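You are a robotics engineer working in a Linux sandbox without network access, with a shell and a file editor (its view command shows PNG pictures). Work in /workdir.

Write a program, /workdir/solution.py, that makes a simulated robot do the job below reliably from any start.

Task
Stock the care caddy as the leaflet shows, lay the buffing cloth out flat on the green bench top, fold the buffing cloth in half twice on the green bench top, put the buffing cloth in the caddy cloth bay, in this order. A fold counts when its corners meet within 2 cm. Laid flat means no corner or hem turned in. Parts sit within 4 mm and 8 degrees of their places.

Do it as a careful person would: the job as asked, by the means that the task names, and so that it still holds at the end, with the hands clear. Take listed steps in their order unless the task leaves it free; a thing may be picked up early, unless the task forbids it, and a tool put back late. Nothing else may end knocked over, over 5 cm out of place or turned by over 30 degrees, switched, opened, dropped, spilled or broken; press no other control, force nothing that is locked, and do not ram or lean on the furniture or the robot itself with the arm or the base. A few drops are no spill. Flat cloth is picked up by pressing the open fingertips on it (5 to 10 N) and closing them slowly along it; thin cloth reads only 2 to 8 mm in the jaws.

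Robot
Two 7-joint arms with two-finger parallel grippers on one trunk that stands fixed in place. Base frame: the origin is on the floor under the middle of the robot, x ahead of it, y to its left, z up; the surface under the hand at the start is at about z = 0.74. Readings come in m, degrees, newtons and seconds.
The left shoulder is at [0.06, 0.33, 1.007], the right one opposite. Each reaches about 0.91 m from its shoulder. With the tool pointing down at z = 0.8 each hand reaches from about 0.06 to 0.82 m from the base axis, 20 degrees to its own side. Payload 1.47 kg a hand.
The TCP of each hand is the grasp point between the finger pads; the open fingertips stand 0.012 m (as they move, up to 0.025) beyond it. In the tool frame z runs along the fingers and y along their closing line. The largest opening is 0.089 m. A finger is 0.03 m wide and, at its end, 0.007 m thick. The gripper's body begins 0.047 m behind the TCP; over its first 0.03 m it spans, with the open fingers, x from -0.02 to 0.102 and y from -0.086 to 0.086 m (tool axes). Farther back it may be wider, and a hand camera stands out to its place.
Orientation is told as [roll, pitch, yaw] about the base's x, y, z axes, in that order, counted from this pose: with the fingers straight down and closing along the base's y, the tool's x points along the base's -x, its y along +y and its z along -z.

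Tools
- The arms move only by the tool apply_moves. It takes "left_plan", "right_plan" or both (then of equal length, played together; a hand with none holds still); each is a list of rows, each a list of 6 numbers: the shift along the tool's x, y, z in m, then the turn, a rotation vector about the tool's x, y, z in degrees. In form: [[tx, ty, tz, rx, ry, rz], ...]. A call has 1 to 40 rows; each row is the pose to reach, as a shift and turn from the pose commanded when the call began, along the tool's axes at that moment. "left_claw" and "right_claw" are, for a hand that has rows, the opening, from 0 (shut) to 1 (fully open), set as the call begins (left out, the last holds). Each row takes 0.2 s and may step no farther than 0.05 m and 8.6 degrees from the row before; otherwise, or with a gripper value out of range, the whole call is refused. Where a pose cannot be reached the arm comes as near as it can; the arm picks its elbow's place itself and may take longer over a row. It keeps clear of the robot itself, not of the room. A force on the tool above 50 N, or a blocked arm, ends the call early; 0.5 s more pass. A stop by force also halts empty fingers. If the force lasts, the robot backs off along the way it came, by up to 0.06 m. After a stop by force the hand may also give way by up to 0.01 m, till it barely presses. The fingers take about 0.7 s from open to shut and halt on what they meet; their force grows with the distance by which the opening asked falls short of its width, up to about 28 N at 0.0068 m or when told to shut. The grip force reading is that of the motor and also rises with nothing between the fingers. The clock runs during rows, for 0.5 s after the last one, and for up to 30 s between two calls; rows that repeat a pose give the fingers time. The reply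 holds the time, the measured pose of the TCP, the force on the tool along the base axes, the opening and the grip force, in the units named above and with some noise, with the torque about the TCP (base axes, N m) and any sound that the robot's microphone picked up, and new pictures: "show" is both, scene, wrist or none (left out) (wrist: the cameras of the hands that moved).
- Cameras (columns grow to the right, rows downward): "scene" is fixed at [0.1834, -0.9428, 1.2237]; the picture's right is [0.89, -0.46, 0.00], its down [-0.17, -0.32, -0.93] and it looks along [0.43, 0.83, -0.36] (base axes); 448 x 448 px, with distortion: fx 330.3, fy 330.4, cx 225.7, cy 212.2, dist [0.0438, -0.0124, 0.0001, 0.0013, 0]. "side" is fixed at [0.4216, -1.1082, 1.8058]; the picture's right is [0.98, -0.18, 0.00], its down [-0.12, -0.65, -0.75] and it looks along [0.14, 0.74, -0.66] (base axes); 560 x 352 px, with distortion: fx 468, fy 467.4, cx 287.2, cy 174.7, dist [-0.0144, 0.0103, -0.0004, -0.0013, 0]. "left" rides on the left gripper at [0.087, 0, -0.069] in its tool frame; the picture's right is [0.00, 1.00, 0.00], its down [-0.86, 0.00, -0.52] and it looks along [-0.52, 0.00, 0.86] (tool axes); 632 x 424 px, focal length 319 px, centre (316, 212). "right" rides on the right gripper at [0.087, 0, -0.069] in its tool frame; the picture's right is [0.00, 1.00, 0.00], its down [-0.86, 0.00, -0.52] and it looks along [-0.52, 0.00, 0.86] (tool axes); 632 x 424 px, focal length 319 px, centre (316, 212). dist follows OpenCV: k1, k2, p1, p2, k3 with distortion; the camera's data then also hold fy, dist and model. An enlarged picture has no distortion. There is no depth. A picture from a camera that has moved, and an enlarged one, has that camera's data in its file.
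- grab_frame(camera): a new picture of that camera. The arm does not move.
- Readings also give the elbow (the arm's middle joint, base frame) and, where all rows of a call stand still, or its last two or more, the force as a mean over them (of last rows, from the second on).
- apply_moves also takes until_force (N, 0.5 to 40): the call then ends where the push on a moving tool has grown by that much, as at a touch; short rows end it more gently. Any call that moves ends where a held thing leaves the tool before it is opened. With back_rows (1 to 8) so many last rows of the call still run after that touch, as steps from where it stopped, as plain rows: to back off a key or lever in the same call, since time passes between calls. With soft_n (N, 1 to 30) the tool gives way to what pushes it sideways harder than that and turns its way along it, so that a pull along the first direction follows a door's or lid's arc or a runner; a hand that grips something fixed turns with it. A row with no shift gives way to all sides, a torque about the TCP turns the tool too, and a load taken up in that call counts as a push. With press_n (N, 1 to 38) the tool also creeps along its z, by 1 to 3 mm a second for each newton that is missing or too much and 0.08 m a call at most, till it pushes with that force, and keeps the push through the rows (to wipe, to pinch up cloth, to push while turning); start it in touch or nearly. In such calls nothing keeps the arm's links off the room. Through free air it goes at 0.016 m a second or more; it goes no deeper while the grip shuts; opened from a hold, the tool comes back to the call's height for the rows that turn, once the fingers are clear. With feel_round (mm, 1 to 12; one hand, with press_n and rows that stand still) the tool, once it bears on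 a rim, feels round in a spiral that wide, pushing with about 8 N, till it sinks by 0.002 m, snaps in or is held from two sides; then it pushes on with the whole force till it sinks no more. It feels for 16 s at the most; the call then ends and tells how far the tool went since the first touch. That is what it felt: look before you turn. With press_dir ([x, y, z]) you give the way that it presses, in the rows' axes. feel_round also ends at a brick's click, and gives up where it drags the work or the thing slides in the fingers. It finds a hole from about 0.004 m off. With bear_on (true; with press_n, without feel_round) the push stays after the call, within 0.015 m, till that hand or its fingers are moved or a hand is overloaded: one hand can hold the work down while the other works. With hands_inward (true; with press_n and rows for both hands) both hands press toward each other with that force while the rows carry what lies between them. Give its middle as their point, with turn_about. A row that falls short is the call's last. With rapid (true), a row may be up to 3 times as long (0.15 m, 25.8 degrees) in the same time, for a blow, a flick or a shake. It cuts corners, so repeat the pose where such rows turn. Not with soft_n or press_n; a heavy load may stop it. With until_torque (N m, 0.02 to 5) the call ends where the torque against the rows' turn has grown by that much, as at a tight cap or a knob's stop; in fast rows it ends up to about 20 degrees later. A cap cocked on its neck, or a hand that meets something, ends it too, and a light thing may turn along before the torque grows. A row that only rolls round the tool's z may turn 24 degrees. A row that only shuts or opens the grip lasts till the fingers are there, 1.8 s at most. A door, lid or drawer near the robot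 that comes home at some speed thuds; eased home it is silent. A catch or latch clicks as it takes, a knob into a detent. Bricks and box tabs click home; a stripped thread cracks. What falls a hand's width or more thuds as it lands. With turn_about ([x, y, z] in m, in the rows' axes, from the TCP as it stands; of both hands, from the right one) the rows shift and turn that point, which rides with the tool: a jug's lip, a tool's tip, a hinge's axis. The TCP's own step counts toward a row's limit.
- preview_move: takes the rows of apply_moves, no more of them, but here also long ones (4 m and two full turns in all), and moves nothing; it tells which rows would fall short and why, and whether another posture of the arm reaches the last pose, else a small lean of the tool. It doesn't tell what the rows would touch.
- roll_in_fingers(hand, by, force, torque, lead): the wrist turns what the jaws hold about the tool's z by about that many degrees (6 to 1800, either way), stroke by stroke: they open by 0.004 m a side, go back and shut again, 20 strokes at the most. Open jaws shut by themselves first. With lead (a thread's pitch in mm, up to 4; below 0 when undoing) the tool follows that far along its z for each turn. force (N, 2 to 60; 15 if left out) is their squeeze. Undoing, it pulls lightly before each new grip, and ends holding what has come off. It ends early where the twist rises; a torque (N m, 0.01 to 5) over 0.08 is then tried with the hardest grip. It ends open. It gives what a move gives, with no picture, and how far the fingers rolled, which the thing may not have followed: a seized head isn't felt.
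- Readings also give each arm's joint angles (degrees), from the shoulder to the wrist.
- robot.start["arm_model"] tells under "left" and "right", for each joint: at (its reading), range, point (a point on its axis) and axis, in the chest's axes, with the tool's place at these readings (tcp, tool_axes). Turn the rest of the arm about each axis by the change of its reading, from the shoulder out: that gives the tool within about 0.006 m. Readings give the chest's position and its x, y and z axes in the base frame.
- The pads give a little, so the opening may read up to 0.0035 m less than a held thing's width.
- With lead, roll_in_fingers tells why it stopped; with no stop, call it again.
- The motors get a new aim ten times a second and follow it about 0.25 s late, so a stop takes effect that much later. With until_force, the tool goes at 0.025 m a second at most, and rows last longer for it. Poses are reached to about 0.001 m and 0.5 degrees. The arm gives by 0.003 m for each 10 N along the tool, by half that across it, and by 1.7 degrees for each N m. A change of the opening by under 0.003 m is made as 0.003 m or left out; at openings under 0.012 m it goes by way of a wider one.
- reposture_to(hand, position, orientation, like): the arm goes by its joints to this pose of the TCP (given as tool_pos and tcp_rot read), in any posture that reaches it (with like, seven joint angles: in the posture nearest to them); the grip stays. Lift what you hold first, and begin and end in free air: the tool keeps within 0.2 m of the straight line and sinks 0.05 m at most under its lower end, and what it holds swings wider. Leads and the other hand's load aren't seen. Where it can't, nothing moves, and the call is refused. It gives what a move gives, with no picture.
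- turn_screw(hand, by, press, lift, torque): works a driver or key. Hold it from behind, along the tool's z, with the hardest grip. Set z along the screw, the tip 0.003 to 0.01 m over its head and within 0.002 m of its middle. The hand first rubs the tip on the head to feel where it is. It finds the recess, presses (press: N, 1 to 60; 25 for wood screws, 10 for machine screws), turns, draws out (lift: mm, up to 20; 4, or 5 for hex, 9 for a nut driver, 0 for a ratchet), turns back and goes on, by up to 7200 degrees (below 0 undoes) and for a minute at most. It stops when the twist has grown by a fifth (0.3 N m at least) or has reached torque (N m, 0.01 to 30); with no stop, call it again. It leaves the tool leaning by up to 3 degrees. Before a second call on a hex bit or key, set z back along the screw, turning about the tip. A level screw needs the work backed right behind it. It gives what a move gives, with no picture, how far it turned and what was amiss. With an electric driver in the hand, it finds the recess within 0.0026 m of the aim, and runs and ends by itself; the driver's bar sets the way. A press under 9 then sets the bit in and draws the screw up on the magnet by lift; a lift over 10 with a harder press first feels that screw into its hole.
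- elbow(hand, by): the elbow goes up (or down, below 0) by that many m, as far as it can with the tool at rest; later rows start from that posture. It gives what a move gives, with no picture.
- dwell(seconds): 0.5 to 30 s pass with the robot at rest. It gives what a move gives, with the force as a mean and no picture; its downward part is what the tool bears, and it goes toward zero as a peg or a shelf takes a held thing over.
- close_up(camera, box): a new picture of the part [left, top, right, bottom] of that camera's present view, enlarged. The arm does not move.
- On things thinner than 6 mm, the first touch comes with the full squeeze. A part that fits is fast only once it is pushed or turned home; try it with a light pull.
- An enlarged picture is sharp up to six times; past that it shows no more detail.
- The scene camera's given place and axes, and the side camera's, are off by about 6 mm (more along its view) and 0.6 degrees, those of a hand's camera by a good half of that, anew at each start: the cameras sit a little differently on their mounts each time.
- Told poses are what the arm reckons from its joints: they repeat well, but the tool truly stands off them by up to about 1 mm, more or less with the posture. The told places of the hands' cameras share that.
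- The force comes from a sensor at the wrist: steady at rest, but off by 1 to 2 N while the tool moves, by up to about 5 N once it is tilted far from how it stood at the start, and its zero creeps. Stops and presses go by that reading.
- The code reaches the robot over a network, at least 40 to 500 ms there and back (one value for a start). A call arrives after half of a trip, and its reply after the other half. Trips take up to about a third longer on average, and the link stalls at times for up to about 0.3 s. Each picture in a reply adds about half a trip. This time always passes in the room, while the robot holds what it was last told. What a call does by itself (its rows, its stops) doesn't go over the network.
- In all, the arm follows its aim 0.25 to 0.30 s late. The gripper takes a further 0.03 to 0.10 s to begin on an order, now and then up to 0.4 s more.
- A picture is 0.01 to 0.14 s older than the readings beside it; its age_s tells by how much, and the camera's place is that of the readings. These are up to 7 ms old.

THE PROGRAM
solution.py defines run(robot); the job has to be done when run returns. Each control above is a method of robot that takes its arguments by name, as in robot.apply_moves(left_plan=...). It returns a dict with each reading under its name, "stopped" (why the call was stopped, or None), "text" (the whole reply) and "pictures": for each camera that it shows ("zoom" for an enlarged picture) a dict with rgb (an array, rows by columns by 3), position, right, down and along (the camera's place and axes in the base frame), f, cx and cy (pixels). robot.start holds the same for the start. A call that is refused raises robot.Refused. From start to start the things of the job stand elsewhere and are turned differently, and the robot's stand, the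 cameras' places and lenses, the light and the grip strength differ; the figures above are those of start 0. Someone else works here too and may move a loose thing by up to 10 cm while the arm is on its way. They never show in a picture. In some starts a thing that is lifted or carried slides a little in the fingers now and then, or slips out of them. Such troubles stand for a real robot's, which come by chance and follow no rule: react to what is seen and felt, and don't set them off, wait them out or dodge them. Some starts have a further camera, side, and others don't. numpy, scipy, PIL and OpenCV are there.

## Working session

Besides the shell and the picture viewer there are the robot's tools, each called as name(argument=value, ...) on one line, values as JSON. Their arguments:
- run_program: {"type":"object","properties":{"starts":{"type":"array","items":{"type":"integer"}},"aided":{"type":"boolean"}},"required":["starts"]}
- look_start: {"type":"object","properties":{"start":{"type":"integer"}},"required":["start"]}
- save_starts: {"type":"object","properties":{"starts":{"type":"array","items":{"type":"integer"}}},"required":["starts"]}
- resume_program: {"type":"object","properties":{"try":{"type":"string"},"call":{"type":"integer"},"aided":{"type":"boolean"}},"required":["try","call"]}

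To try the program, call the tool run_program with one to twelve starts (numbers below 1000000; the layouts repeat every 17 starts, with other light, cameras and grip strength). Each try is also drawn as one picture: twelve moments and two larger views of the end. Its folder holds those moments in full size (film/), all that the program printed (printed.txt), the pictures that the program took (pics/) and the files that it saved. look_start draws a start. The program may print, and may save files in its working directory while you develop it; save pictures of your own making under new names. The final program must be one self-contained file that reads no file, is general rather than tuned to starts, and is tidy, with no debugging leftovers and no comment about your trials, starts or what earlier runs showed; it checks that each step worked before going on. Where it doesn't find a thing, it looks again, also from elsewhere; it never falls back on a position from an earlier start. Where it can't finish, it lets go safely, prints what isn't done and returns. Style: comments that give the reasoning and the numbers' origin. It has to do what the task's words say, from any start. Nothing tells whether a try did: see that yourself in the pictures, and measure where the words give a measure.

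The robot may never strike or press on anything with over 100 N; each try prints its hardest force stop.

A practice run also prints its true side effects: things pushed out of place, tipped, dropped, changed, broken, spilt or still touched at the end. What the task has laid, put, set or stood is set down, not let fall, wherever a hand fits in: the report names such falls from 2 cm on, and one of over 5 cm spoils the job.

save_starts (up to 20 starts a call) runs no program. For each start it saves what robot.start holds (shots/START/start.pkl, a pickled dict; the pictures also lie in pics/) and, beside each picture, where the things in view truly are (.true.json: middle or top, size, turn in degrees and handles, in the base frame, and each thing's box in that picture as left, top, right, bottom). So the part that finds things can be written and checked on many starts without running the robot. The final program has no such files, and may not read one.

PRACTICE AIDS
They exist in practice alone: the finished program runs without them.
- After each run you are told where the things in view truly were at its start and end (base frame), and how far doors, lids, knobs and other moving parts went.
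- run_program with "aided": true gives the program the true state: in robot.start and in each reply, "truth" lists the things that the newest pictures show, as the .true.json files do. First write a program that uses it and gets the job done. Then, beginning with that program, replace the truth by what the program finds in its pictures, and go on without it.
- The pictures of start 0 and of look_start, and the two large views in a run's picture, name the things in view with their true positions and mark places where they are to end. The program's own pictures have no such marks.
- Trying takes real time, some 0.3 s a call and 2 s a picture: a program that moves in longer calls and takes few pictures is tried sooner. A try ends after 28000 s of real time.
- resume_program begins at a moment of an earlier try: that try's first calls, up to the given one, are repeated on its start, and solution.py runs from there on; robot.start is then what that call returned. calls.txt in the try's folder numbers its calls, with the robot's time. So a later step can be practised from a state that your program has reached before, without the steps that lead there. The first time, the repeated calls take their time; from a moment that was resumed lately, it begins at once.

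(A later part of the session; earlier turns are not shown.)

View /workdir/v/a.png

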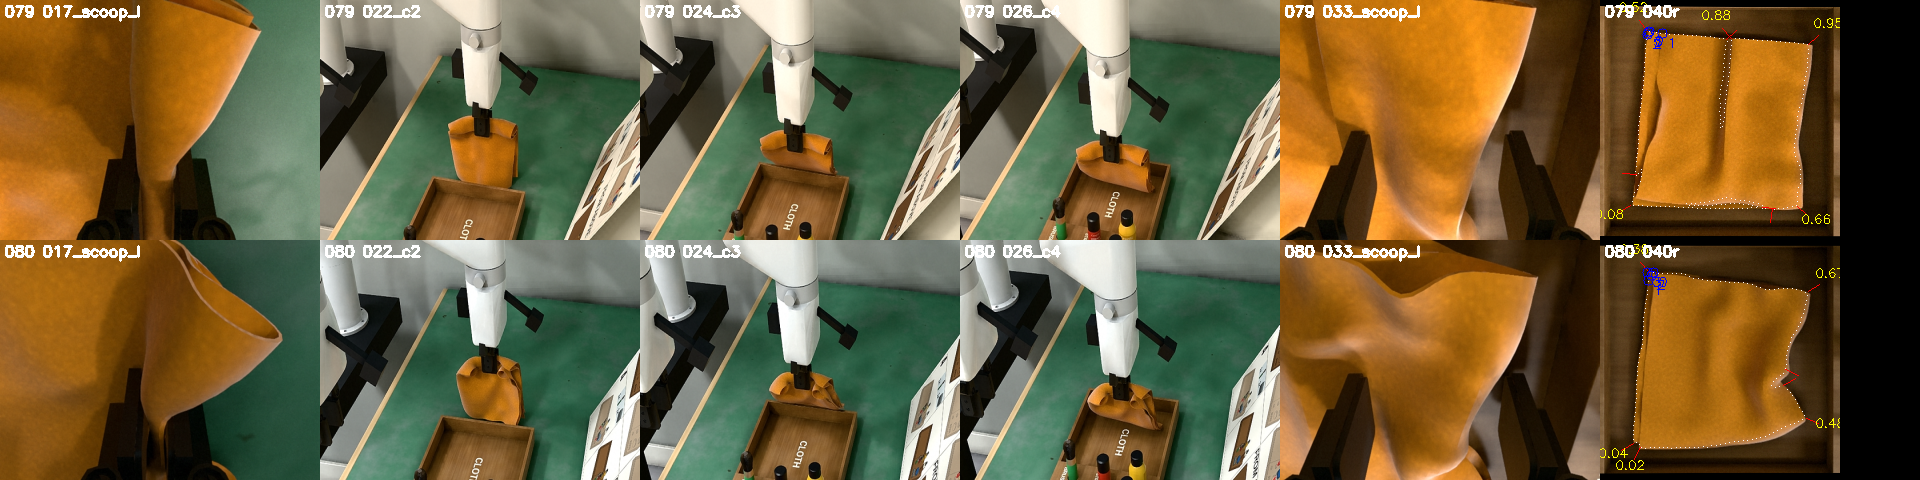

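```bash
cd /workdir && ls dev && wc -l dev/*.py && cat mk.sh vv.sh && cat dev/g_cloth.py
```

```text
a_motion.py
b_view.py
both.sh
c1.py
c_find.py
d_bench.py
dbg.py
e1.py
e2.py
e3.py
e3h.py
e4.py
e5.py
e_stock.py
ed.py
f_cloth.py
fake.py
fitik.py
g_cloth.py
h_run.py
kin0.py
ld.py
lib0.py
mkres.py
near.pkl
quiet.py
r1.py
r2.py
res.py
rows.py
show.py
story.py
sum.py
t_br.py
t_cad.py
t_cal.py
t_cm.py
t_col.py
t_col2.py
t_edge.py
t_er.py
t_f1.py
t_f2.py
t_f3.py
t_find.py
t_h2.py
t_heap.py
t_ih.py
t_item.py
t_item2.py
t_kin.py
t_l.py
t_l2.py
t_l3.py
t_lay.py
t_m.py
t_near.py
t_o.py
t_plan.py
t_prof.py
t_prof2.py
t_reach.py
t_rect.py
t_s.py
t_tab.py
t_v.py
t_who.py
t_why.py
t_why2.py
t_wood.py
t_ws.py
v.py
wr.py
x0.py
x1.py
x10.py
x11.py
x12.py
x13.py
x14.py
x15.py
x16.py
x17.py
x18.py
x19.py
x2.py
x20.py
x21.py
x22.py
x23.py
x24.py
x25.py
x3.py
x4.py
x5.py
x6.py
x7.py
x8.py
x9.py
xs.py
   427 dev/a_motion.py
   208 dev/b_view.py
    40 dev/c1.py
   465 dev/c_find.py
   258 dev/d_bench.py
    43 dev/dbg.py
    27 dev/e1.py
    34 dev/e2.py
    10 dev/e3.py
    10 dev/e3h.py
    21 dev/e4.py
    16 dev/e5.py
   319 dev/e_stock.py
     2 dev/ed.py
   171 dev/f_cloth.py
    34 dev/fake.py
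    13 dev/fitik.py
   541 dev/g_cloth.py
    15 dev/h_run.py
    33 dev/kin0.py
    38 dev/ld.py
    61 dev/lib0.py
    26 dev/mkres.py
     4 dev/quiet.py
    18 dev/r1.py
    10 dev/r2.py
    13 dev/res.py
    18 dev/rows.py
    15 dev/show.py
    21 dev/story.py
    19 dev/sum.py
     8 dev/t_br.py
    39 dev/t_cad.py
     6 dev/t_cal.py
     9 dev/t_cm.py
    25 dev/t_col.py
    26 dev/t_col2.py
    12 dev/t_edge.py
     8 dev/t_er.py
    19 dev/t_f1.py
    24 dev/t_f2.py
    22 dev/t_f3.py
     7 dev/t_find.py
    12 dev/t_h2.py
    19 dev/t_heap.py
     7 dev/t_ih.py
    19 dev/t_item.py
    16 dev/t_item2.py
    10 dev/t_kin.py
    13 dev/t_l.py
     5 dev/t_l2.py
    18 dev/t_l3.py
    15 dev/t_lay.py
    18 dev/t_m.py
     9 dev/t_near.py
     8 dev/t_o.py
    52 dev/t_plan.py
    11 dev/t_prof.py
    12 dev/t_prof2.py
    14 dev/t_reach.py
    11 dev/t_rect.py
     6 dev/t_s.py
    21 dev/t_tab.py
    21 dev/t_v.py
     4 dev/t_who.py
    31 dev/t_why.py
    19 dev/t_why2.py
    12 dev/t_wood.py
     6 dev/t_ws.py
     1 dev/v.py
    21 dev/wr.py
    25 dev/x0.py
    14 dev/x1.py
    10 dev/x10.py
    32 dev/x11.py
    14 dev/x12.py
    11 dev/x13.py
    14 dev/x14.py
    14 dev/x15.py
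    10 dev/x16.py
    18 dev/x17.py
    22 dev/x18.py
    32 dev/x19.py
    21 dev/x2.py
    22 dev/x20.py
    25 dev/x21.py
    10 dev/x22.py
    55 dev/x23.py
    36 dev/x24.py
    68 dev/x25.py
    28 dev/x3.py
    27 dev/x4.py
    36 dev/x5.py
    32 dev/x6.py
     9 dev/x7.py
    23 dev/x8.py
    18 dev/x9.py
    10 dev/xs.py
  4182 total
#!/bin/sh
cd /workdir/dev && cat [a-h]_*.py dbg.py "$@" > ../solution.py && python3 -m py_compile ../solution.py && wc -l ../solution.py
#!/bin/sh
echo "V=dict($2)" > /workdir/dev/v.py; cd /workdir; ./mk.sh quiet.py r1.py c1.py res.py v.py $1 >/dev/null


# ---------------------------------------------------------------------------
# Handling the cloth
# ---------------------------------------------------------------------------
def fingertips(point, rot):
    """The hand's pose with its nearly shut fingertips at that point. When it leans,
    the tips (0.03 by 0.024 m) come lowest with one corner, so that goes there."""
    low = -np.sign(rot[2, 0]) * rot[:, 0]
    corner = at(min(0.011, 0.065 * abs(low[2])) * low, 0.014 * low[2] - 0.012 * abs(rot[2, 1]))
    return point - tip_length(0.01) * rot[:, 2] - corner, rot


class Cloth:
    """Lays the cloth flat, folds it and puts it away, with a look at it between any two moves.

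    A pinch leaves a pleat in the jaws. So a hem is always carried over the rest of the cloth, which then trails
    behind the hands, and they go on when they have opened: the pleat unrolls forward, and no hem stays turned in."""

    BITE = 0.045        # the fingers are set down this far apart: a much shorter span will not buckle
    PRESS = 7.0         # N, of the 5 to 10 that the task gives
    LIGHT = 2.5         # N: too little to drag the lower of two layers along
    PLEAT = 0.0018      # the jaws read more than this on a pleat,
    PROPPED = 0.0075    # and no more than this, unless a hem stands across between them
    BESIDE = 0.008      # a finger that is to miss the cloth is set down this far from its edge

    def __init__(self, bench):
        self.bench, self.rig = bench, bench.rig
        self.choose_place()
        self.spot = self.middle + (0.06, 0.03, 0)      # where to look for it first
        self.holding = []       # the hands that have it
        self.spent = []         # pairs of points by which it could not be taken
        self.wiped = []         # since it was last laid: where it was wiped, and its area before that
        self.folds = None       # how often it has been folded since it lay flat; None if it is in disorder
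        self.spine = None       # the way that its first fold faces

    def choose_place(self):
        """The cloth's place is on the green top between the caddy and the wall, with room for a
        finger all round. `near` is the x of its near hem and `right` the y of its right one."""
        caddy, front = self.bench.caddy, self.bench.front
        self.front = caddy.pose[0] - 0.25 if front is None else front
        self.near = max(self.front + 0.04, self.variant("near", 0.29))
        self.right = 0.05 + max(caddy.point((s * Caddy.HALF[0], Caddy.HALF[1]), 0)[1] for s in (1, -1))
        self.middle = np.array([self.near + SIDE / 2, self.right + SIDE / 2, BENCH])

    # -- seeing -------------------------------------------------------------------
    def viewpoint(self, spot):
        """A pose of the right hand whose camera has the spot half a metre below it and
        4 degrees above its axis, which is the middle of what the fingers leave free."""
        options = itertools.product((0, 0.08, 0.16, 0.24), (20, 30, 40, 10), (0.52, 0.45), (180, 205))
        for aside, lean, height, yaw in sorted(options, key=lambda o: np.hypot(o[0], 0.008 * (o[1] - 24)) - o[2]):
            rot = attitude(yaw, lean, yaw + 180)
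            eye = at(spot, BENCH + height) + height * np.tan(np.radians(lean - 27)) * heading(yaw) - (0, aside, 0)
            pose = eye - rot @ CAMERA_AT, rot
            if self.rig.fits("right", [pose]):
                return pose
        raise Failed("the right hand cannot get its camera over the cloth")

    def outline(self, view, z):
        pos, rot = self.rig.pose("left")
        hand = [pos + box_points(box, 0.05) @ rot.T for box in hand_boxes(self.rig.opening("left"))]
        mask = view.without(hand, base=self.bench.mask(view))
        pixels = Outline.paint(view, mask, view.without([self.bench.caddy.corners()], base=np.ones_like(mask)) == 0)
        return None if pixels is None else Outline(view, pixels, mask, z)

    def look(self):
        """The cloth's outline, from above and enlarged."""
        bench, rig = self.bench, self.rig
        bench.park("left")
        for spot in (self.spot, self.middle, self.middle + (0.1, 0.15, 0), self.middle + (0, -0.25, 0)):
            for last in (False, False, True):
                z = bench.caddy.height(spot) + (0.002, 0.004, 0.008)[self.folds or 0]      # the height of its edges
                bench.travel("right", self.viewpoint(spot), grip=FULL_OPENING, hold=1)
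                view = hand_view(rig, "right")
                outline = self.outline(view, z)
                if outline is None:
                    break
                if outline.whole or last or np.linalg.norm((outline.middle - spot)[:2]) < 0.02:
                    self.spot = outline.middle
                    rows, columns = np.nonzero(outline.pixels)
                    box = np.clip([columns.min() - 14, rows.min() - 14, columns.max() + 14, rows.max() + 14],
                                  0, view.rgb.shape[1::-1] * 2)
                    view = hand_view(rig, "right", rig.call("close_up", camera="right", box=box.tolist()))
                    return self.outline(view, z) or outline
                spot = outline.middle
        raise Failed("the cloth is not to be seen")

    @staticmethod
    def neat(outline, folds):
        """Whether this is the outline of the cloth lying flat (0), or in half once or twice. A hem
        turned in makes a side short. Corners 0.02 m apart make a side of the fold 0.01 m long."""
        corners, stray = outline.quadrangle()
        sides = np.linalg.norm(corners - np.roll(corners, 1, 0), axis=1)
        sizes = SIDE * np.array([(1, 1, 1, 1), (1, 0.5, 1, 0.5), (0.5, 0.5, 0.5, 0.5)][folds])
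        off = min(np.abs(sides - np.roll(sizes, shift)).max() for shift in (0, 1))
        skew = abs(np.linalg.norm(corners[0] - corners[2]) - np.linalg.norm(corners[1] - corners[3]))
        return outline.whole and stray < (0.011, 0.016, 0.016)[folds] and off < (0.01, 0.014, 0.014)[folds] and skew < 0.02

    # -- planning the hands' moves ----------------------------------------------------
    def reach(self, hand, point, yaw, opening, partner, least):
        """The pose with the fingertips at the point, leant as little as its reach and the room allow; or None. To press
        on the cloth both fingertips have to be level, so there it leans only about the closing line. With the
        other hand close by at the heading `partner`, the wrist leans away from it, by `least` degrees at least."""
        rig, outward = self.rig, at(point - self.rig.chain[hand].shoulder, 0)
        toward = bearing(outward) + 180 * (np.linalg.norm(outward) < 0.45) if partner is None else partner
        if point[2] < self.bench.caddy.height(point) + 0.003:
            toward = yaw + 180 * (abs(wrap(toward - yaw)) > 90)
        for lean in range(least, 41, 10):
            pose = fingertips(point, attitude(yaw, lean, toward))
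            q = rig.chain[hand].posture(*pose, rig.SWIVELS[hand][0])
            if q is not None and rig.slack({hand: q}, [hand]) > 0.04 and q[3] > np.radians(36) and self.clear(pose, opening):
                return pose
        return None

    def routes(self, hand, points, closing, turned=0.0, openings=(BITE, 0.02), partner=None, least=0):
        """Paths on which a hand comes down on the first point, to pinch along the heading `closing`, and then goes
        through the other points, turned by so many degrees. The openings are those at the first point and at the last.
        Its camera may face either way."""
        routes = []
        for yaw in sorted((closing + 90, closing - 90), key=lambda y: abs(wrap(y - 205))):
            poses = []
            for i, point in enumerate([at(points[0], HOVER - 0.04)] + points):
                if not poses or poses[-1] is not None:
                    by = turned * np.clip((i - 1) / 2, 0, 1)
                    opening = openings[0] if i < 2 else openings[1] if i == len(points) else 0.01
                    poses.append(self.reach(hand, point, yaw + by, opening, None if partner is None else partner + by, least))
            if poses[-1] is not None and points[0][0] > self.front + 0.005:
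                routes.append(poses)
        return sorted(routes, key=lambda poses: round(poses[1][1][2, 2], 1))       # the more upright first

    def clear(self, pose, opening):
        hand, (pos, rot) = hand_points(opening, 0.02), pose
        # `fingertips` has reckoned with the length of the shut fingers.
        pos = pos + (tip_length(0.01) - tip_length(opening)) * rot[:, 2]
        return (self.bench.clearance(hand, [(pos + 0.004 * UP, rot)]) > 0.002
                and all(block.distance(pos + hand @ rot.T).min() > 0.012 for block in self.rig.obstacles))

    def plan(self, routes):
        """Of each hand's routes, the first that go together, and the joint angles to begin them with."""
        for order in sorted(itertools.product(*(range(len(r)) for r in routes.values())), key=sum):
            paths = {hand: routes[hand][i] for hand, i in zip(routes, order)}
            joints = self.rig.rehearse(paths)
            if joints is not None:
                return paths, joints
        return None

    # -- making them ------------------------------------------------------------------
    def press_on(self, paths, joints, bite=BITE, press=PRESS):
        """Set the open fingertips on the cloth, at the paths' second poses."""
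        bench, rig = self.bench, self.rig
        hands = [hand for hand in HANDS[::-1] if hand in paths]

        def bring(order):
            for hand in order:
                for raised in (0, 0.15, 0):
                    bench.travel(hand, (paths[hand][0][0] + raised * UP, paths[hand][0][1]), grip=bite)
                    if rig.swing_elbow(hand, joints[hand]) and not raised:
                        break

        try:
            bring(hands)
        except Failed:      # the hand that came first is in the other's way
            bench.park("right")
            bring(hands[::-1])
        short = tip_length(0.01) - tip_length(bite)
        for height, options in ((0.02, {"step": 0.03}), (0.003, {"step": 0.005, "until_force": 4})):
            rig.play({hand: [(paths[hand][1][0] + (height - short) * UP, paths[hand][1][1])] for hand in hands}, **options)
        self.holding = hands
        rig.grip(hands, bite, rows=4, press_n=press)

    def slide(self, ways, openings, press):
        """Go from the first of these openings through the others, pressing on the cloth. Each hand moves along
        its way by half of each change, so that one finger stays where it is and drags nothing along."""
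        rig = self.rig
        for before, opening in zip(openings, openings[1:]):
            sink = (tip_length(before) - tip_length(opening)) * UP
            rig.play({hand: [(rig.pose(hand)[0] + abs(opening - before) / 2 * way - sink, rig.pose(hand)[1])]
                      for hand, way in ways.items()}, step=0.01, grip=opening, hold=1, anyway=True, press_n=press)

    def shut(self, press=PRESS):
        """Pinch up the cloth. False, with the cloth smoothed down again, if a hand
        has nothing, or only the bare hem, which would slip out."""
        self.rig.grip(self.holding, 0.0, rows=5, press_n=press)
        self.debug("shut", self.holding)
        empty = [hand for hand in self.holding if not self.held([hand])]
        if empty and press == self.LIGHT:
            for opening in (self.BITE, 0.0):
                self.rig.grip(empty, opening, rows=5, press_n=self.PRESS)
            self.debug("shut", self.holding)
        if self.held():
            return True
        self.rig.grip(self.holding, self.BITE, rows=4, press_n=3)
        self.lift_off()
        return False

    def held(self, hands=None):
        return all(self.rig.opening(hand) > self.PLEAT for hand in hands or self.holding)

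    def carry(self, paths, step=0.02):
        """Move the hands that hold the cloth. Where it slips from one, they go on all the same:
        every path ends with the cloth on the bench, well back from the edge."""
< truncated lines 406-515 >
...point, (a.merit, b.merit, hem), (askew / 1e3, (1 - 2 * far) / 1e3, travel, 0))
                    # Where it lies double, a light pinch may get the top layer alone, and the rest falls open.
                    press = self.LIGHT if outline.area < 0.6 * SIDE ** 2 else self.PRESS
                    self.press_on(*plan, press=press)
                    if self.shut(press=press):
                        self.stretch_and_lay(plan[0])
                    else:
                        self.spent.append((a.point, b.point))
                    return True
        return False

    def stretch_and_lay(self, paths):
        """Lift the cloth; the left hand draws it taut, as far as the wall lets it; then both lay it down."""
        rig, (pos, rot) = self.rig, paths["left"][3]
        self.spot, self.spent, self.wiped = self.middle, [], []

        def widened(by):
            return {"left": [(p + (0, by, 0), r) for p, r in paths["left"][3:]], "right": paths["right"][3:]}

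        def possible(paths):
            return all(self.clear(pose, 0.02) for pose in paths["left"][-3:]) and rig.rehearse(paths, choices=3)

        self.carry({hand: path[2:4] for hand, path in paths.items()}, step=0.03)
        most = min(1.3 * SIDE - (pos[1] - paths["right"][3][0][1]), 0.2)
        most = next((by for by in np.arange(most, 0, -0.02) if possible(widened(by))), 0.0)
        if most and self.held() and rig.prepare({"left": widened(most)["left"][:1]}):
            rig.go("left", pos + (0, most, 0), rot, step=0.005, until_force=2.0)
        self.debug("stretched", HANDS)
        # Eased by 4 mm, the hem lands straight but not under strain.
        paths = widened(max(rig.pose("left")[0][1] - pos[1] - 0.004, 0))
        self.carry({hand: path[:-2] for hand, path in paths.items()}, step=0.03)
        self.carry({hand: path[-2:-1] for hand, path in paths.items()})
        self.unroll(paths)

    def wipe(self, outline):
        """Wipe out what hems show turned in, two at once if both hands get there. One finger holds the cloth
        down; the other goes outward as the hand opens, meets the hem and pushes it over. That draws ridges
        out too. False if nothing shows but where it was wiped in vain, or if it was twice in a row."""
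        vain = [places for places, area in self.wiped if outline.area < area + 0.015 * SIDE ** 2]
        flaps = [(point, way) for point, way in outline.flaps()
                 if len(vain) < 2 and all(np.linalg.norm(point - place) > 0.05 for place in sum(vain, []))]
        options = [dict(zip(HANDS, pair)) for pair in itertools.permutations(flaps[:4], 2) if pair[0][0][1] > pair[1][0][1] + 0.17]
        options += [{hand: flap} for flap in flaps for hand in HANDS[::-1]]
        openings = (0.013, 0.033, 0.052, 0.068, 0.08, FULL_OPENING)
        for aside, strokes in itertools.product((0, 35, -35), options):
            routes = {hand: self.routes(hand, [at(point + by * heading(way + aside), BENCH) for by in (0, 0.038)], way + aside,
                                        openings=(openings[0], openings[-1])) for hand, (point, way) in strokes.items()}
            if "right" not in strokes and routes["left"]:
                self.bench.park("right")
            plan = self.plan(routes)
            if plan is not None:
                self.debug("wipe", [], *[(*point[:2], (way + aside) / 1e3) for point, way in strokes.values()])
                self.wiped.append(([point for point, _ in strokes.values()], outline.area))
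                ways = {hand: heading(way + aside) for hand, (_, way) in strokes.items()}
                # Tipped a little, the finger that holds bears more than the one that wipes.
                paths = {hand: [(pos, turn(np.cross(ways[hand], UP), np.radians(0.7)) @ rot) for pos, rot in path]
                         for hand, path in plan[0].items()}
                self.press_on(paths, plan[1], bite=openings[0], press=5)
                self.slide(ways, openings, press=5)
                self.lift_off()
                return True
        return False

    def trail(self, outline):
        """With one hand, lift the cloth by a corner and trail it across its place. Once it
        lies drawn out between two corners, the other two are somewhere at its widest."""
        self.bench.park("right")
        tips = sorted(outline.tips(), key=lambda t: -np.linalg.norm(t.point - outline.centre) - 0.05 * t.merit)
        places = [tip.point for tip in tips] + [outline.centre]
        along, across = np.linalg.svd(outline.points - outline.centre[:2], full_matrices=False)[2] @ (outline.points - outline.centre[:2]).T
        if np.ptp(along) > 1.05 * SIDE:
            places.insert(0, at(outline.points[np.argmax(np.abs(across) - 0.3 * np.abs(along))], outline.z))
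        ends = [self.middle + (0, side * 0.13, 0) for side in (-1, 1)]
        for place, closing in itertools.product(places, (90, 0, 45, 135)):
            point = outline.bite(place, closing, self.BITE)
            for hand, (start, end) in zip(HANDS, (ends, ends[::-1])) if point is not None else ():
                point[2] = self.bench.caddy.height(point)
                stages = [point, at(point, BENCH + 0.2), at(start, BENCH + 0.33), at(end, BENCH + 0.016),
                          at(end + 0.04 * unit(end - start), BENCH + 0.012)]
                plan = self.plan({hand: self.routes(hand, stages, closing, wrap(90 - closing, 180))})
                if plan is not None:
                    self.debug("trail", [], point)
                    self.press_on(*plan, press=self.LIGHT)
                    if self.shut(press=self.LIGHT):
                        self.spot, self.spent, self.wiped = self.middle, [], []
                        self.carry({hand: plan[0][hand][2:-1]}, step=0.03)
                        self.unroll(plan[0])
                    return
        raise Failed("no hand can get at the cloth")

    # -- folding and putting away -------------------------------------------------------
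    def fold_first(self, outline):
        """Both hands pinch up a middle line at its ends. The halves fall together, and are trailed
        onto the bench to make a strip that lies across in front of the robot."""
        middles = outline.middles()
        # The arms only go together with the left hand 15 to 135 degrees from straight ahead of the right.
        lines = sorted((sorted(middles[i::2], key=lambda p: -p @ heading(75)) for i in (0, 1)), key=lambda e: e[1][1] - e[0][1])
        for way, farther, (left, right) in itertools.product((heading(180), heading(0)), (0.02, -0.02, 0.06), lines):
            line, half = bearing(left - right), np.linalg.norm(left - right) / 2 - 0.016
            target = self.middle + (farther, 0, 0)
            routes = {}
            for hand, side in zip(HANDS, (1, -1)):
                point = at((left + right) / 2 + side * half * heading(line), BENCH)
                end = target + (0, side * (half - 0.002), 0) + (SIDE / 4 - self.BITE / 2) * way
                points = [point, point + 0.12 * UP, end + (SIDE / 2 + 0.01) * (UP - way),
                          end - 0.04 * way + 0.028 * UP, end + 0.01 * UP, end + 0.012 * way + 0.01 * UP]
                routes[hand] = self.routes(hand, points, line + 90, 90 - line)
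            plan = self.plan(routes)
            if plan is not None:
                self.debug("fold", [], np.array([line, bearing(way), farther * 1e3]) / 1e3)
                self.press_on(*plan)
                if self.shut():
                    self.folds, self.spine, self.spot, self.wiped = 1, way, target, []
                    self.carry({hand: path[2:-1] for hand, path in plan[0].items()})
                    self.unroll(plan[0])
                return
        raise Failed("the hands cannot get at the cloth's middle line")

    def fold_again(self, outline):
        """One hand takes an end of the strip, and lays it on the other end: on the one by the caddy, if it can."""
        middles, taken = outline.middles(), self.variant("taken2", 0.028)
        ends = sorted(max(middles[0::2], middles[1::2], key=lambda e: np.linalg.norm(e[0] - e[1])), key=lambda p: -p[1])
        for hem, target in (ends, ends[::-1]):
            way = unit(target - hem)
            start, end = at(hem + taken * way, BENCH), at(target - taken * way, BENCH)
            # An arc of this height keeps the half that is turned over just slack, so that the other half lies still.
            arc = [start + share * (end - start) + 0.357 * np.linalg.norm(end - start) * UP for share in (0.35, 0.65)]
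            points = arc + [end + 0.012 * UP, end + (taken + 0.02) * way + 0.008 * UP]
            plan = self.edge_plan(hem, way, taken, [(points, 0)])
            if plan is not None:
                self.debug("again", [], hem, (len(plan[0].get("left", ())) / 1e3,))
                if self.scoop(plan, way, taken):
                    self.folds, self.spot, self.wiped = 2, (hem + 3 * target) / 4, []
                    self.carry({hand: path[2:-1] for hand, path in plan[0].items()})
                    self.unroll(plan[0])
                return
        raise Failed("neither hand can get at an end of the folded cloth")

    def put_away(self, outline):
        """Lift the folded cloth by the side of its first fold, and trail it into the bay. Bent that way, its layers
        can't shift on each other, as the second fold joins them all along one side. It goes over the rim hanging free."""
        self.bench.check_caddy()
        caddy, taken, corners = self.bench.caddy, self.variant("taken3", 0.03), outline.quadrangle()[0]
        i = np.argmax(outline.middles() @ self.spine)
        edge, out = at(outline.middles()[i], BENCH), unit(np.cross(corners[i] - corners[i - 1], UP))
        held, bay = 0.75 * taken, caddy.point(Caddy.BAY, Caddy.BAY_FLOOR)       # so much of it is in the jaws
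        hanging, courses = SIDE / 2 - held, []
        for turned in sorted(wrap(np.degrees(caddy.pose[2]) + 90 * np.arange(4) - bearing(out)), key=abs):
            way = heading(bearing(out) + turned)
            end = bay + (SIDE / 4 - held) * way
            courses.append(([edge - (taken + 0.02) * out + 0.06 * UP, edge - (taken + 0.07) * out + (hanging + 0.065) * UP,
                             at(end - hanging * way, BENCH + hanging + 0.065), end - hanging * way + (hanging + 0.015) * UP,
                             end - 0.035 * way + 0.05 * UP, end + 0.014 * UP, bay + 0.065 * way + 0.014 * UP], turned))
        plan = self.edge_plan(edge, -out, taken, courses)
        if plan is None:
            raise Failed("neither hand has a clear way to the bay")
        self.debug("away", [], edge, (len(plan[0].get("left", ())) / 1e3,))
        if self.scoop(plan, -out, taken):
            self.spot, self.wiped = bay, []
            self.carry({hand: path[2:-1] for hand, path in plan[0].items()})
            self.unroll(plan[0])

    def edge_plan(self, edge, inward, taken, courses):
        """A plan for one hand to take so much of an edge, and to go on by one of the courses (points
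        and a turn); or None. The hand is chosen that stays more upright."""
        point = at(edge + (taken - self.BESIDE) / 2 * inward, BENCH)
        options = [(round(path[1][1][2, 2] + path[-1][1][2, 2] + abs(turned) / 3000, 2), hand, path)
                   for hand in HANDS[::-1] for points, turned in courses
                   for path in self.routes(hand, [point] + points, bearing(inward), turned, (taken + self.BESIDE, 0.02))]
        for _, hand, path in sorted(options, key=lambda o: o[0]):
            self.bench.park(OTHER[hand])
            plan = self.plan({hand: [path]})
            if plan is not None:
                return plan
        return None

    def scoop(self, plan, inward, taken):
        """Pinch up all the layers at an edge; from above, a pinch gets the top one alone. One finger holds them down, and
        the other, set on the bench beside the edge, pushes them up into a pleat. False, with the hand clear, if that fails."""
        rig, bite, ((hand, path),) = self.rig, taken + self.BESIDE, plan[0].items()
        # Tipped by 2 degrees, the outer finger is lower by the layers' thickness under the inner one.
        path[1] = path[1][0], turn(np.cross(inward, UP), np.radians(2)) @ path[1][1]
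        self.press_on(*plan, bite=bite, press=5)
        self.slide({hand: inward}, np.linspace(bite, 0, 5), 5)
        rig.grip(hand, 0, rows=4, press_n=5)
        self.debug("scoop", [hand])
        # The hem may butt on the outer finger and prop the jaws open. Met aslant, it folds.
        for twist in (20, -20, 35):
            if rig.opening(hand) > self.PROPPED:
                rig.grip(hand, 0.018, rows=3, press_n=2)
                rot = turn(UP, np.radians(twist)) @ path[1][1]
                rig.go(hand, self.fingertip(hand) - tip_length(0.01) * rot[:, 2], rot, anyway=True)
                rig.grip(hand, 0, rows=5, press_n=5)
                self.debug("scoop", [hand])
        if self.variant("least", 0.0025) < rig.opening(hand) <= self.PROPPED:
            return True
        self.slide({hand: -inward}, np.linspace(0.012, bite + 0.01, 4), 3)
        self.lift_off()
        return False

    def in_bay(self, outline):
        caddy = self.bench.caddy
        local = (np.c_[outline.points, np.zeros(len(outline.points))] - caddy.point(Caddy.BAY, 0)) @ turn(UP, caddy.pose[2])
        return np.abs(local).max() < Caddy.BAY_HALF + 0.002

    # -- the whole of it ----------------------------------------------------------------
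    def stow(self):
        """Each look decides the next move. A fold that came out untidy is opened and laid flat again."""
        areas = []      # since one hand last stirred it up
        for _ in range(self.variant("rounds", 60)):
            try:
                outline = self.look()
                folds = self.folds or 0
                self.debug("sides", [], outline)
                if folds == 2 and self.in_bay(outline) and outline.area > 0.2 * SIDE ** 2:
                    return
                if self.neat(outline, folds):
                    self.folds, areas = folds, []
                    (self.fold_first, self.fold_again, self.put_away)[folds](outline)
                elif not (outline.area > 0.72 * SIDE ** 2 / 2 ** folds and self.wipe(outline)):
                    self.folds = None
                    areas.append(outline.area / SIDE ** 2)
                    # Where two hands get nowhere, one hand stirs it up for them.
                    stuck = len(areas) > 2 and max(areas[-2:]) < min(max(areas[:-2]) + 0.05, 0.6)
                    if stuck or not self.lay_out(outline):
                        areas = []
                        self.trail(outline)
            except (Failed, self.rig.robot.Refused) as trouble:
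                print(f"With the cloth: {trouble}.")
                self.set_down()
        raise Failed("the cloth is not folded and in its bay")
```

```bash
cd /workdir && cat dev/x25.py && cat dev/h_run.py && cat dev/c1.py && cat dev/r1.py && cat dev/quiet.py
```

```text
SNAP=V.get('snap',()); WRIST=V.get('wrist',('scoop',)); VAR.update(V)
def tr(c,tag,h):
    g=c.rig; _snap(c,tag); t=g.truth['buffing cloth']; f=c.fingertip(h)
    print(tag,np.round((np.array(t['own_corners'])-f)*1e3).astype(int).tolist(),_apart(t['own_corners'],2),g.opening(h))
def stepwise(c):
    old=c.carry
    def carry(paths,**k):
        (h,P),=paths.items()
        for i,p in enumerate(P):
            old({h:[p]},**k)
            if i in V.get('at',(0,2,4)): tr(c,f'c{i}',h)
    c.carry=carry
def under(pivot,way,rot,op,lean):
    R=turn(np.cross(way,UP),np.radians(lean))@rot; y=R[:,1]*np.sign(R[:,1]@way)
    return pivot+(op/2+0.007)*y-tip_length(op)*R[:,2],R
def leanscoop(c,plan,way,taken):
    g=c.rig; (h,P),=plan[0].items(); rot=P[1][1]; P[1]=(P[1][0],turn(np.cross(way,UP),np.radians(V.get('tilt',2)))@rot); bite=taken+0.008; press=5
    c.press_on(*plan,bite=bite,press=press); least=V.get('least',0.016)
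    c.slide({h:way},np.linspace(bite,least,4),press); c.debug('scoop',[h])
    op=V.get('op',0.03); anchor=at(c.fingertip(h)+least/2*way,BENCH+0.0005)
    g.play({h:[under(anchor-(op+0.007)*way,way,rot,op,8)]},grip=op,hold=1,anyway=True)
    g.play({h:[under(anchor-(op+0.007)*way,way,rot,op,V.get('lean',35)),under(anchor-V.get('short',0.018)*way,way,rot,op,V.get('lean',35))]},step=0.006,anyway=True); c.debug('scoop',[h])
    g.grip(h,0,rows=4); c.debug('scoop',[h]); return True
def away(c,b,g):
    print(V); c.folds=2; c.spine=heading(180); stepwise(c); b.check_caddy=lambda:None
    if V.get('how')=='lean': c.scoop=lambda *a:leanscoop(c,*a)
    c.put_away(show(c)); show(c)
def corner(c,b,g):
    print(V); c.folds=2; stepwise(c); o=show(c); q=o.quadrangle()[0]; t=np.mean(g.truth['buffing cloth']['own_corners'],0)
    i=np.argmin(np.linalg.norm(q-t,axis=1)); edge,out=at(q[i],BENCH),unit(q[i]-q[i-2]); taken=V.get('taken',0.045); caddy=b.caddy
    bay=caddy.point(Caddy.BAY,Caddy.BAY_FLOOR); half=SIDE/4*2**.5; hanging=2*half-taken+0.005; courses=[]
    for turned in sorted(wrap(np.degrees(caddy.pose[2])+45+90*np.arange(4)-bearing(out)),key=abs):
        way=heading(bearing(out)+turned); end=bay+(half-taken+V.get('more',0.0))*way
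        courses.append(([edge-(taken+0.02)*out+0.06*UP,edge-(taken+0.1)*out+(hanging+0.065)*UP,at(end-(hanging+0.01)*way,BENCH+hanging+0.065),end-(hanging+0.01)*way+(hanging+0.015)*UP,end-0.035*way+0.05*UP,end+0.012*UP,end+0.015*way+0.004*UP],turned))
    plan=c.edge_plan(edge,-out,taken,courses); (h,P),=plan[0].items(); way=unit(at(P[-1][0]-P[-2][0],0)); print(h,bearing(out),bearing(way))
    if c.scoop(plan,-out,taken):
        c.spot=bay; c.carry({h:P[2:-1]}); c.debug('scoop',[h])
        if V.get('rel','rev')=='rev':
            g.grip(h,0,rows=4,press_n=3); c.slide({h:way},(0.005,0.018,0.033),3); c.debug('scoop',[h]); c.lift_off()
        else: c.unroll(plan[0])
    show(c)
def tipped(rot,inward,h,op): return turn(np.cross(inward,UP),min(np.arctan2(h,op+0.007),0.18))@rot
def scoop2(c,plan,inward,taken):
    g=c.rig; (h,P),=plan[0].items(); bite=taken+c.BESIDE; H=V.get('h',0.0); press=V.get('press',9); rot=P[1][1]
    tip=P[1][0]+tip_length(0.01)*rot[:,2]; R=tipped(rot,inward,H,bite); P[1]=tip-tip_length(0.01)*R[:,2],R
    c.press_on(*plan,bite=bite,press=press); c.debug('scoop',[h]); ops=np.linspace(bite,0,6)
    for a,o in zip(ops,ops[1:]):
        pos,r0=g.pose(h); R=tipped(rot,inward,H,o)
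        g.play({h:[(pos+tip_length(a)*r0[:,2]+(a-o)/2*inward-tip_length(o)*R[:,2],R)]},step=0.01,grip=o,hold=1,anyway=True,press_n=press)
    g.grip(h,0,rows=4,press_n=press); c.debug('scoop',[h]); return True
def corner2(c,b,g):
    c.BESIDE=V.get('beside',0.008); c.scoop=lambda *a:scoop2(c,*a); corner(c,b,g)
def spine2(c,b,g):
    print(V); c.folds=2; stepwise(c); b.check_caddy=lambda:None; o=show(c); t=np.mean(g.truth['buffing cloth']['own_corners'],0)
    c.spine=heading(90*np.sign(o.centre[1]-t[1])); c.put_away(o); show(c)
def comb(c,b,g):
    c.PROPPED=V.get("propped",0.02)
    print(V); c.folds=2; stepwise(c); o=show(c); q=o.quadrangle()[0]; m=o.middles(); t=np.mean(g.truth['buffing cloth']['own_corners'],0)
    sp=heading(90*np.sign(o.centre[1]-t[1])) if V.get('side','S')=='S' else heading(180)
    i=np.argmax(m@sp); edge,out=at(m[i],BENCH),unit(np.cross(q[i]-q[i-1],UP)); taken=V.get('taken',0.055); caddy=b.caddy
    bay=caddy.point(Caddy.BAY,Caddy.BAY_FLOOR); L=SIDE/2-taken; way=heading(np.degrees(caddy.pose[2])-90); rim=at(bay-Caddy.BAY_HALF*way,Caddy.TOP); end=bay+(SIDE/4-taken)*way
    lap=V.get('lap',0.015)
    pts=[edge-(taken+0.02)*out+0.06*UP,edge-(taken+0.06)*out+(L+0.045)*UP,rim-0.05*way+(L-lap)*UP,rim+0.04*way+(L-lap)*UP,rim+(L+0.003)*(0.8*way+0.6*UP),end-0.015*way+0.045*UP,end+0.012*UP,end+0.01*way+0.004*UP]
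    plan=c.edge_plan(edge,-out,taken,[(pts,wrap(bearing(way)-bearing(out)))]); (h,P),=plan[0].items()
    if c.scoop(plan,-out,taken):
        c.spot=bay; c.carry({h:P[2:-1]})
        g.grip(h,0,rows=4,press_n=3); c.slide({h:way},np.linspace(0.005,taken,4),3); c.debug('scoop',[h]); c.lift_off()
    show(c)


# ---------------------------------------------------------------------------
# The job
# ---------------------------------------------------------------------------
def run(robot):
    bench = Bench(robot)
    try:
        bench.look_round()
        Stocker(bench).stock()
        Cloth(bench).stow()
    except (Failed, robot.Refused) as trouble:
        print(f"Not done: {trouble}.")
    for hand in HANDS:
        bench.park(hand)
VAR={}
def _snap(s,tag):
    g=s.rig; cam='side' if 'side' in g.robot.start['pictures'] or getattr(g,'hasside',False) else 'scene'
    if not hasattr(g,'sv'): g.sv=View(g.robot.start['pictures'].get(cam) or g.call('grab_frame',camera=cam)['pictures'][cam])
    hs=list(s.holding) or None
    c=np.mean([s.fingertip(h) for h in hs],0) if hs else s.spot.copy(); c=(c+at(s.middle,(c[2]+BENCH)/2))/2
    u=g.sv.project(c); r=g.sv.f*0.22/np.linalg.norm(c-g.sv.pos); H,W=g.sv.rgb.shape[:2]
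    u=np.clip(u,[1.5*r,r],[W-1.5*r,H-r])
    p=g.call('close_up',camera=cam,box=[int(u[0]-1.5*r),int(u[1]-r),int(u[0]+1.5*r),int(u[1]+r)])['pictures']['zoom']
    pickle.dump(dict(pic=p,truth=dict(g.truth)),open(f'x{g.n:03d}_{tag}.pkl','wb'))
def _cd(s,tag,hands,*a):
    r=s.rig.now; f=lambda v:np.round(np.array(v)*1e3).astype(int).tolist()
    if tag=='sides':
        o=a[0]; q,stray=o.quadrangle(); t=s.rig.truth.get('buffing cloth'); s.open=1 if s.folds else o.area/SIDE**2
        print(f"#{s.rig.n} t={r['clock']:.0f} LOOK folds={s.folds} open={o.area/SIDE**2:.2f} whole={o.whole} sides",f(np.linalg.norm(q-np.roll(q,1,0),axis=1)),'stray',f(stray),'mid',f(o.centre[:2]),*(['truth',f(t['own_corners']),t['lies_open'],t['top_z'],'apart',_apart(t['own_corners'],s.folds)] if t else []))
        return
    if tag not in ('carried','open','op','up'): print(f"#{s.rig.n} t={r['clock']:.0f} {tag}",*[f"{h[0]}{f(s.fingertip(h))} yaw{bearing(-s.rig.pose(h)[1][:,0])%360:.0f} ln{np.degrees(np.arccos(-s.rig.pose(h)[1][2,2])):.0f} sw{np.degrees(Chain.swivel(s.rig.chain[h].forward(s.rig.joints()[h])[2])):.0f} F{r[h+'_wrist_force']} w{r[h+'_gripper_width']*1e3:.1f}" for h in hands],*[f(x) for x in a])
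    if tag in SNAP and s.folds: _snap(s,tag)
    if tag in WRIST:
        for h in hands:
            p=s.rig.call('close_up',camera=h,box=[136,120,496,360])['pictures']['zoom']; pickle.dump(dict(pic=p),open(f'w{s.rig.n:03d}_{tag}_{h[0]}.pkl','wb'))
SNAP=('laid','open'); WRIST=()
Cloth.debug=_cd; Cloth.variant=lambda s,k,d:VAR.get(k,d)
VAR['rounds']=20
def run(robot):
    b=Bench(robot); g=b.rig
    try:
        b.look_round(); print('cad',b.caddy.pose*[1e3,1e3,57.3],round(b.caddy.misfit,2),[p.key for p in b.parts if p.pose is None],b.front,g.wall_y)
        Stocker(b).stock()
    except Exception: print(traceback.format_exc()[-900:])
    try:
        print('CLOTH',g.n)
        Cloth(b).stow(); print('DONE')
    except Exception: print(traceback.format_exc()[-900:])
    for h in HANDS: b.park(h)
    print('rt',round(time.time()-g.t0),g.now['clock'],[p.key for p in b.parts if not p.seated])

def _apart(C,folds):
    C=np.array(C); D=cdist(C,C)*1e3
    return round(D.max()) if folds==2 else round(min(max(D[0,1],D[2,3]),max(D[0,3],D[1,2]))) if folds==1 else ''
def _tr(s,g):
    t=s.rig.truth.get(g.part.name)
    if not t: return ''
    f,a=g.part_at(*s.rig.pose('right')); return (np.array(t['centre'])-f-a[:,2]*g.part.shape.height/2)@s.rig.pose('right')[1]*1e3,t['tilt']
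def _d0(s,L):
    g=L['grasp']; print(f"#{s.rig.n} {g.part.key} up={g.part.upright()} yaw{g.yaw} p{g.pitch} sure={g.part.sure:.2f} low",(L['pose'][0]-g.part.pose[0])@L['rot']*1e3,round(L['agreed'],2),L['stopped'] or '')
def _d(s,L):
    g=L['grasp']; print(f"     held w={s.rig.opening('right')} dy={s.dy*1e3:.1f}",L['values']*[1e3,57.3],'match %.2f still %.2f'%(L['match'],L['still']),'true',*_tr(s,g))
def _d2(s,L):
    g=L['grasp']; f=g.part_at(*s.rig.pose('right'))[0]; print('     in:',L['miss'][:2]*1e3,(f-L['seat'])*1e3,'misfit',round(s.bench.misfit,2),'t',s.rig.now['clock'])
Stocker.debug=_d; Stocker.debug2=_d2; Stocker.debug0=_d0
def run(robot):
    b=Bench(robot)
    try:
        b.look_round(); print('cad',b.caddy.pose*[1e3,1e3,57.3],round(b.caddy.misfit,2),[p.key for p in b.parts if p.pose is None])
        Stocker(b).stock()
    except Exception: print(traceback.format_exc()[-600:])
    print('rt',round(time.time()-b.rig.t0),b.rig.now['clock'],[p.key for p in b.parts if not p.seated])
# all prints go to a file, not to the reply
import builtins
_lf=open('log.txt','w')
def print(*a,**k): k.pop('flush',0); builtins.print(*a,file=_lf,flush=True,**k)
```

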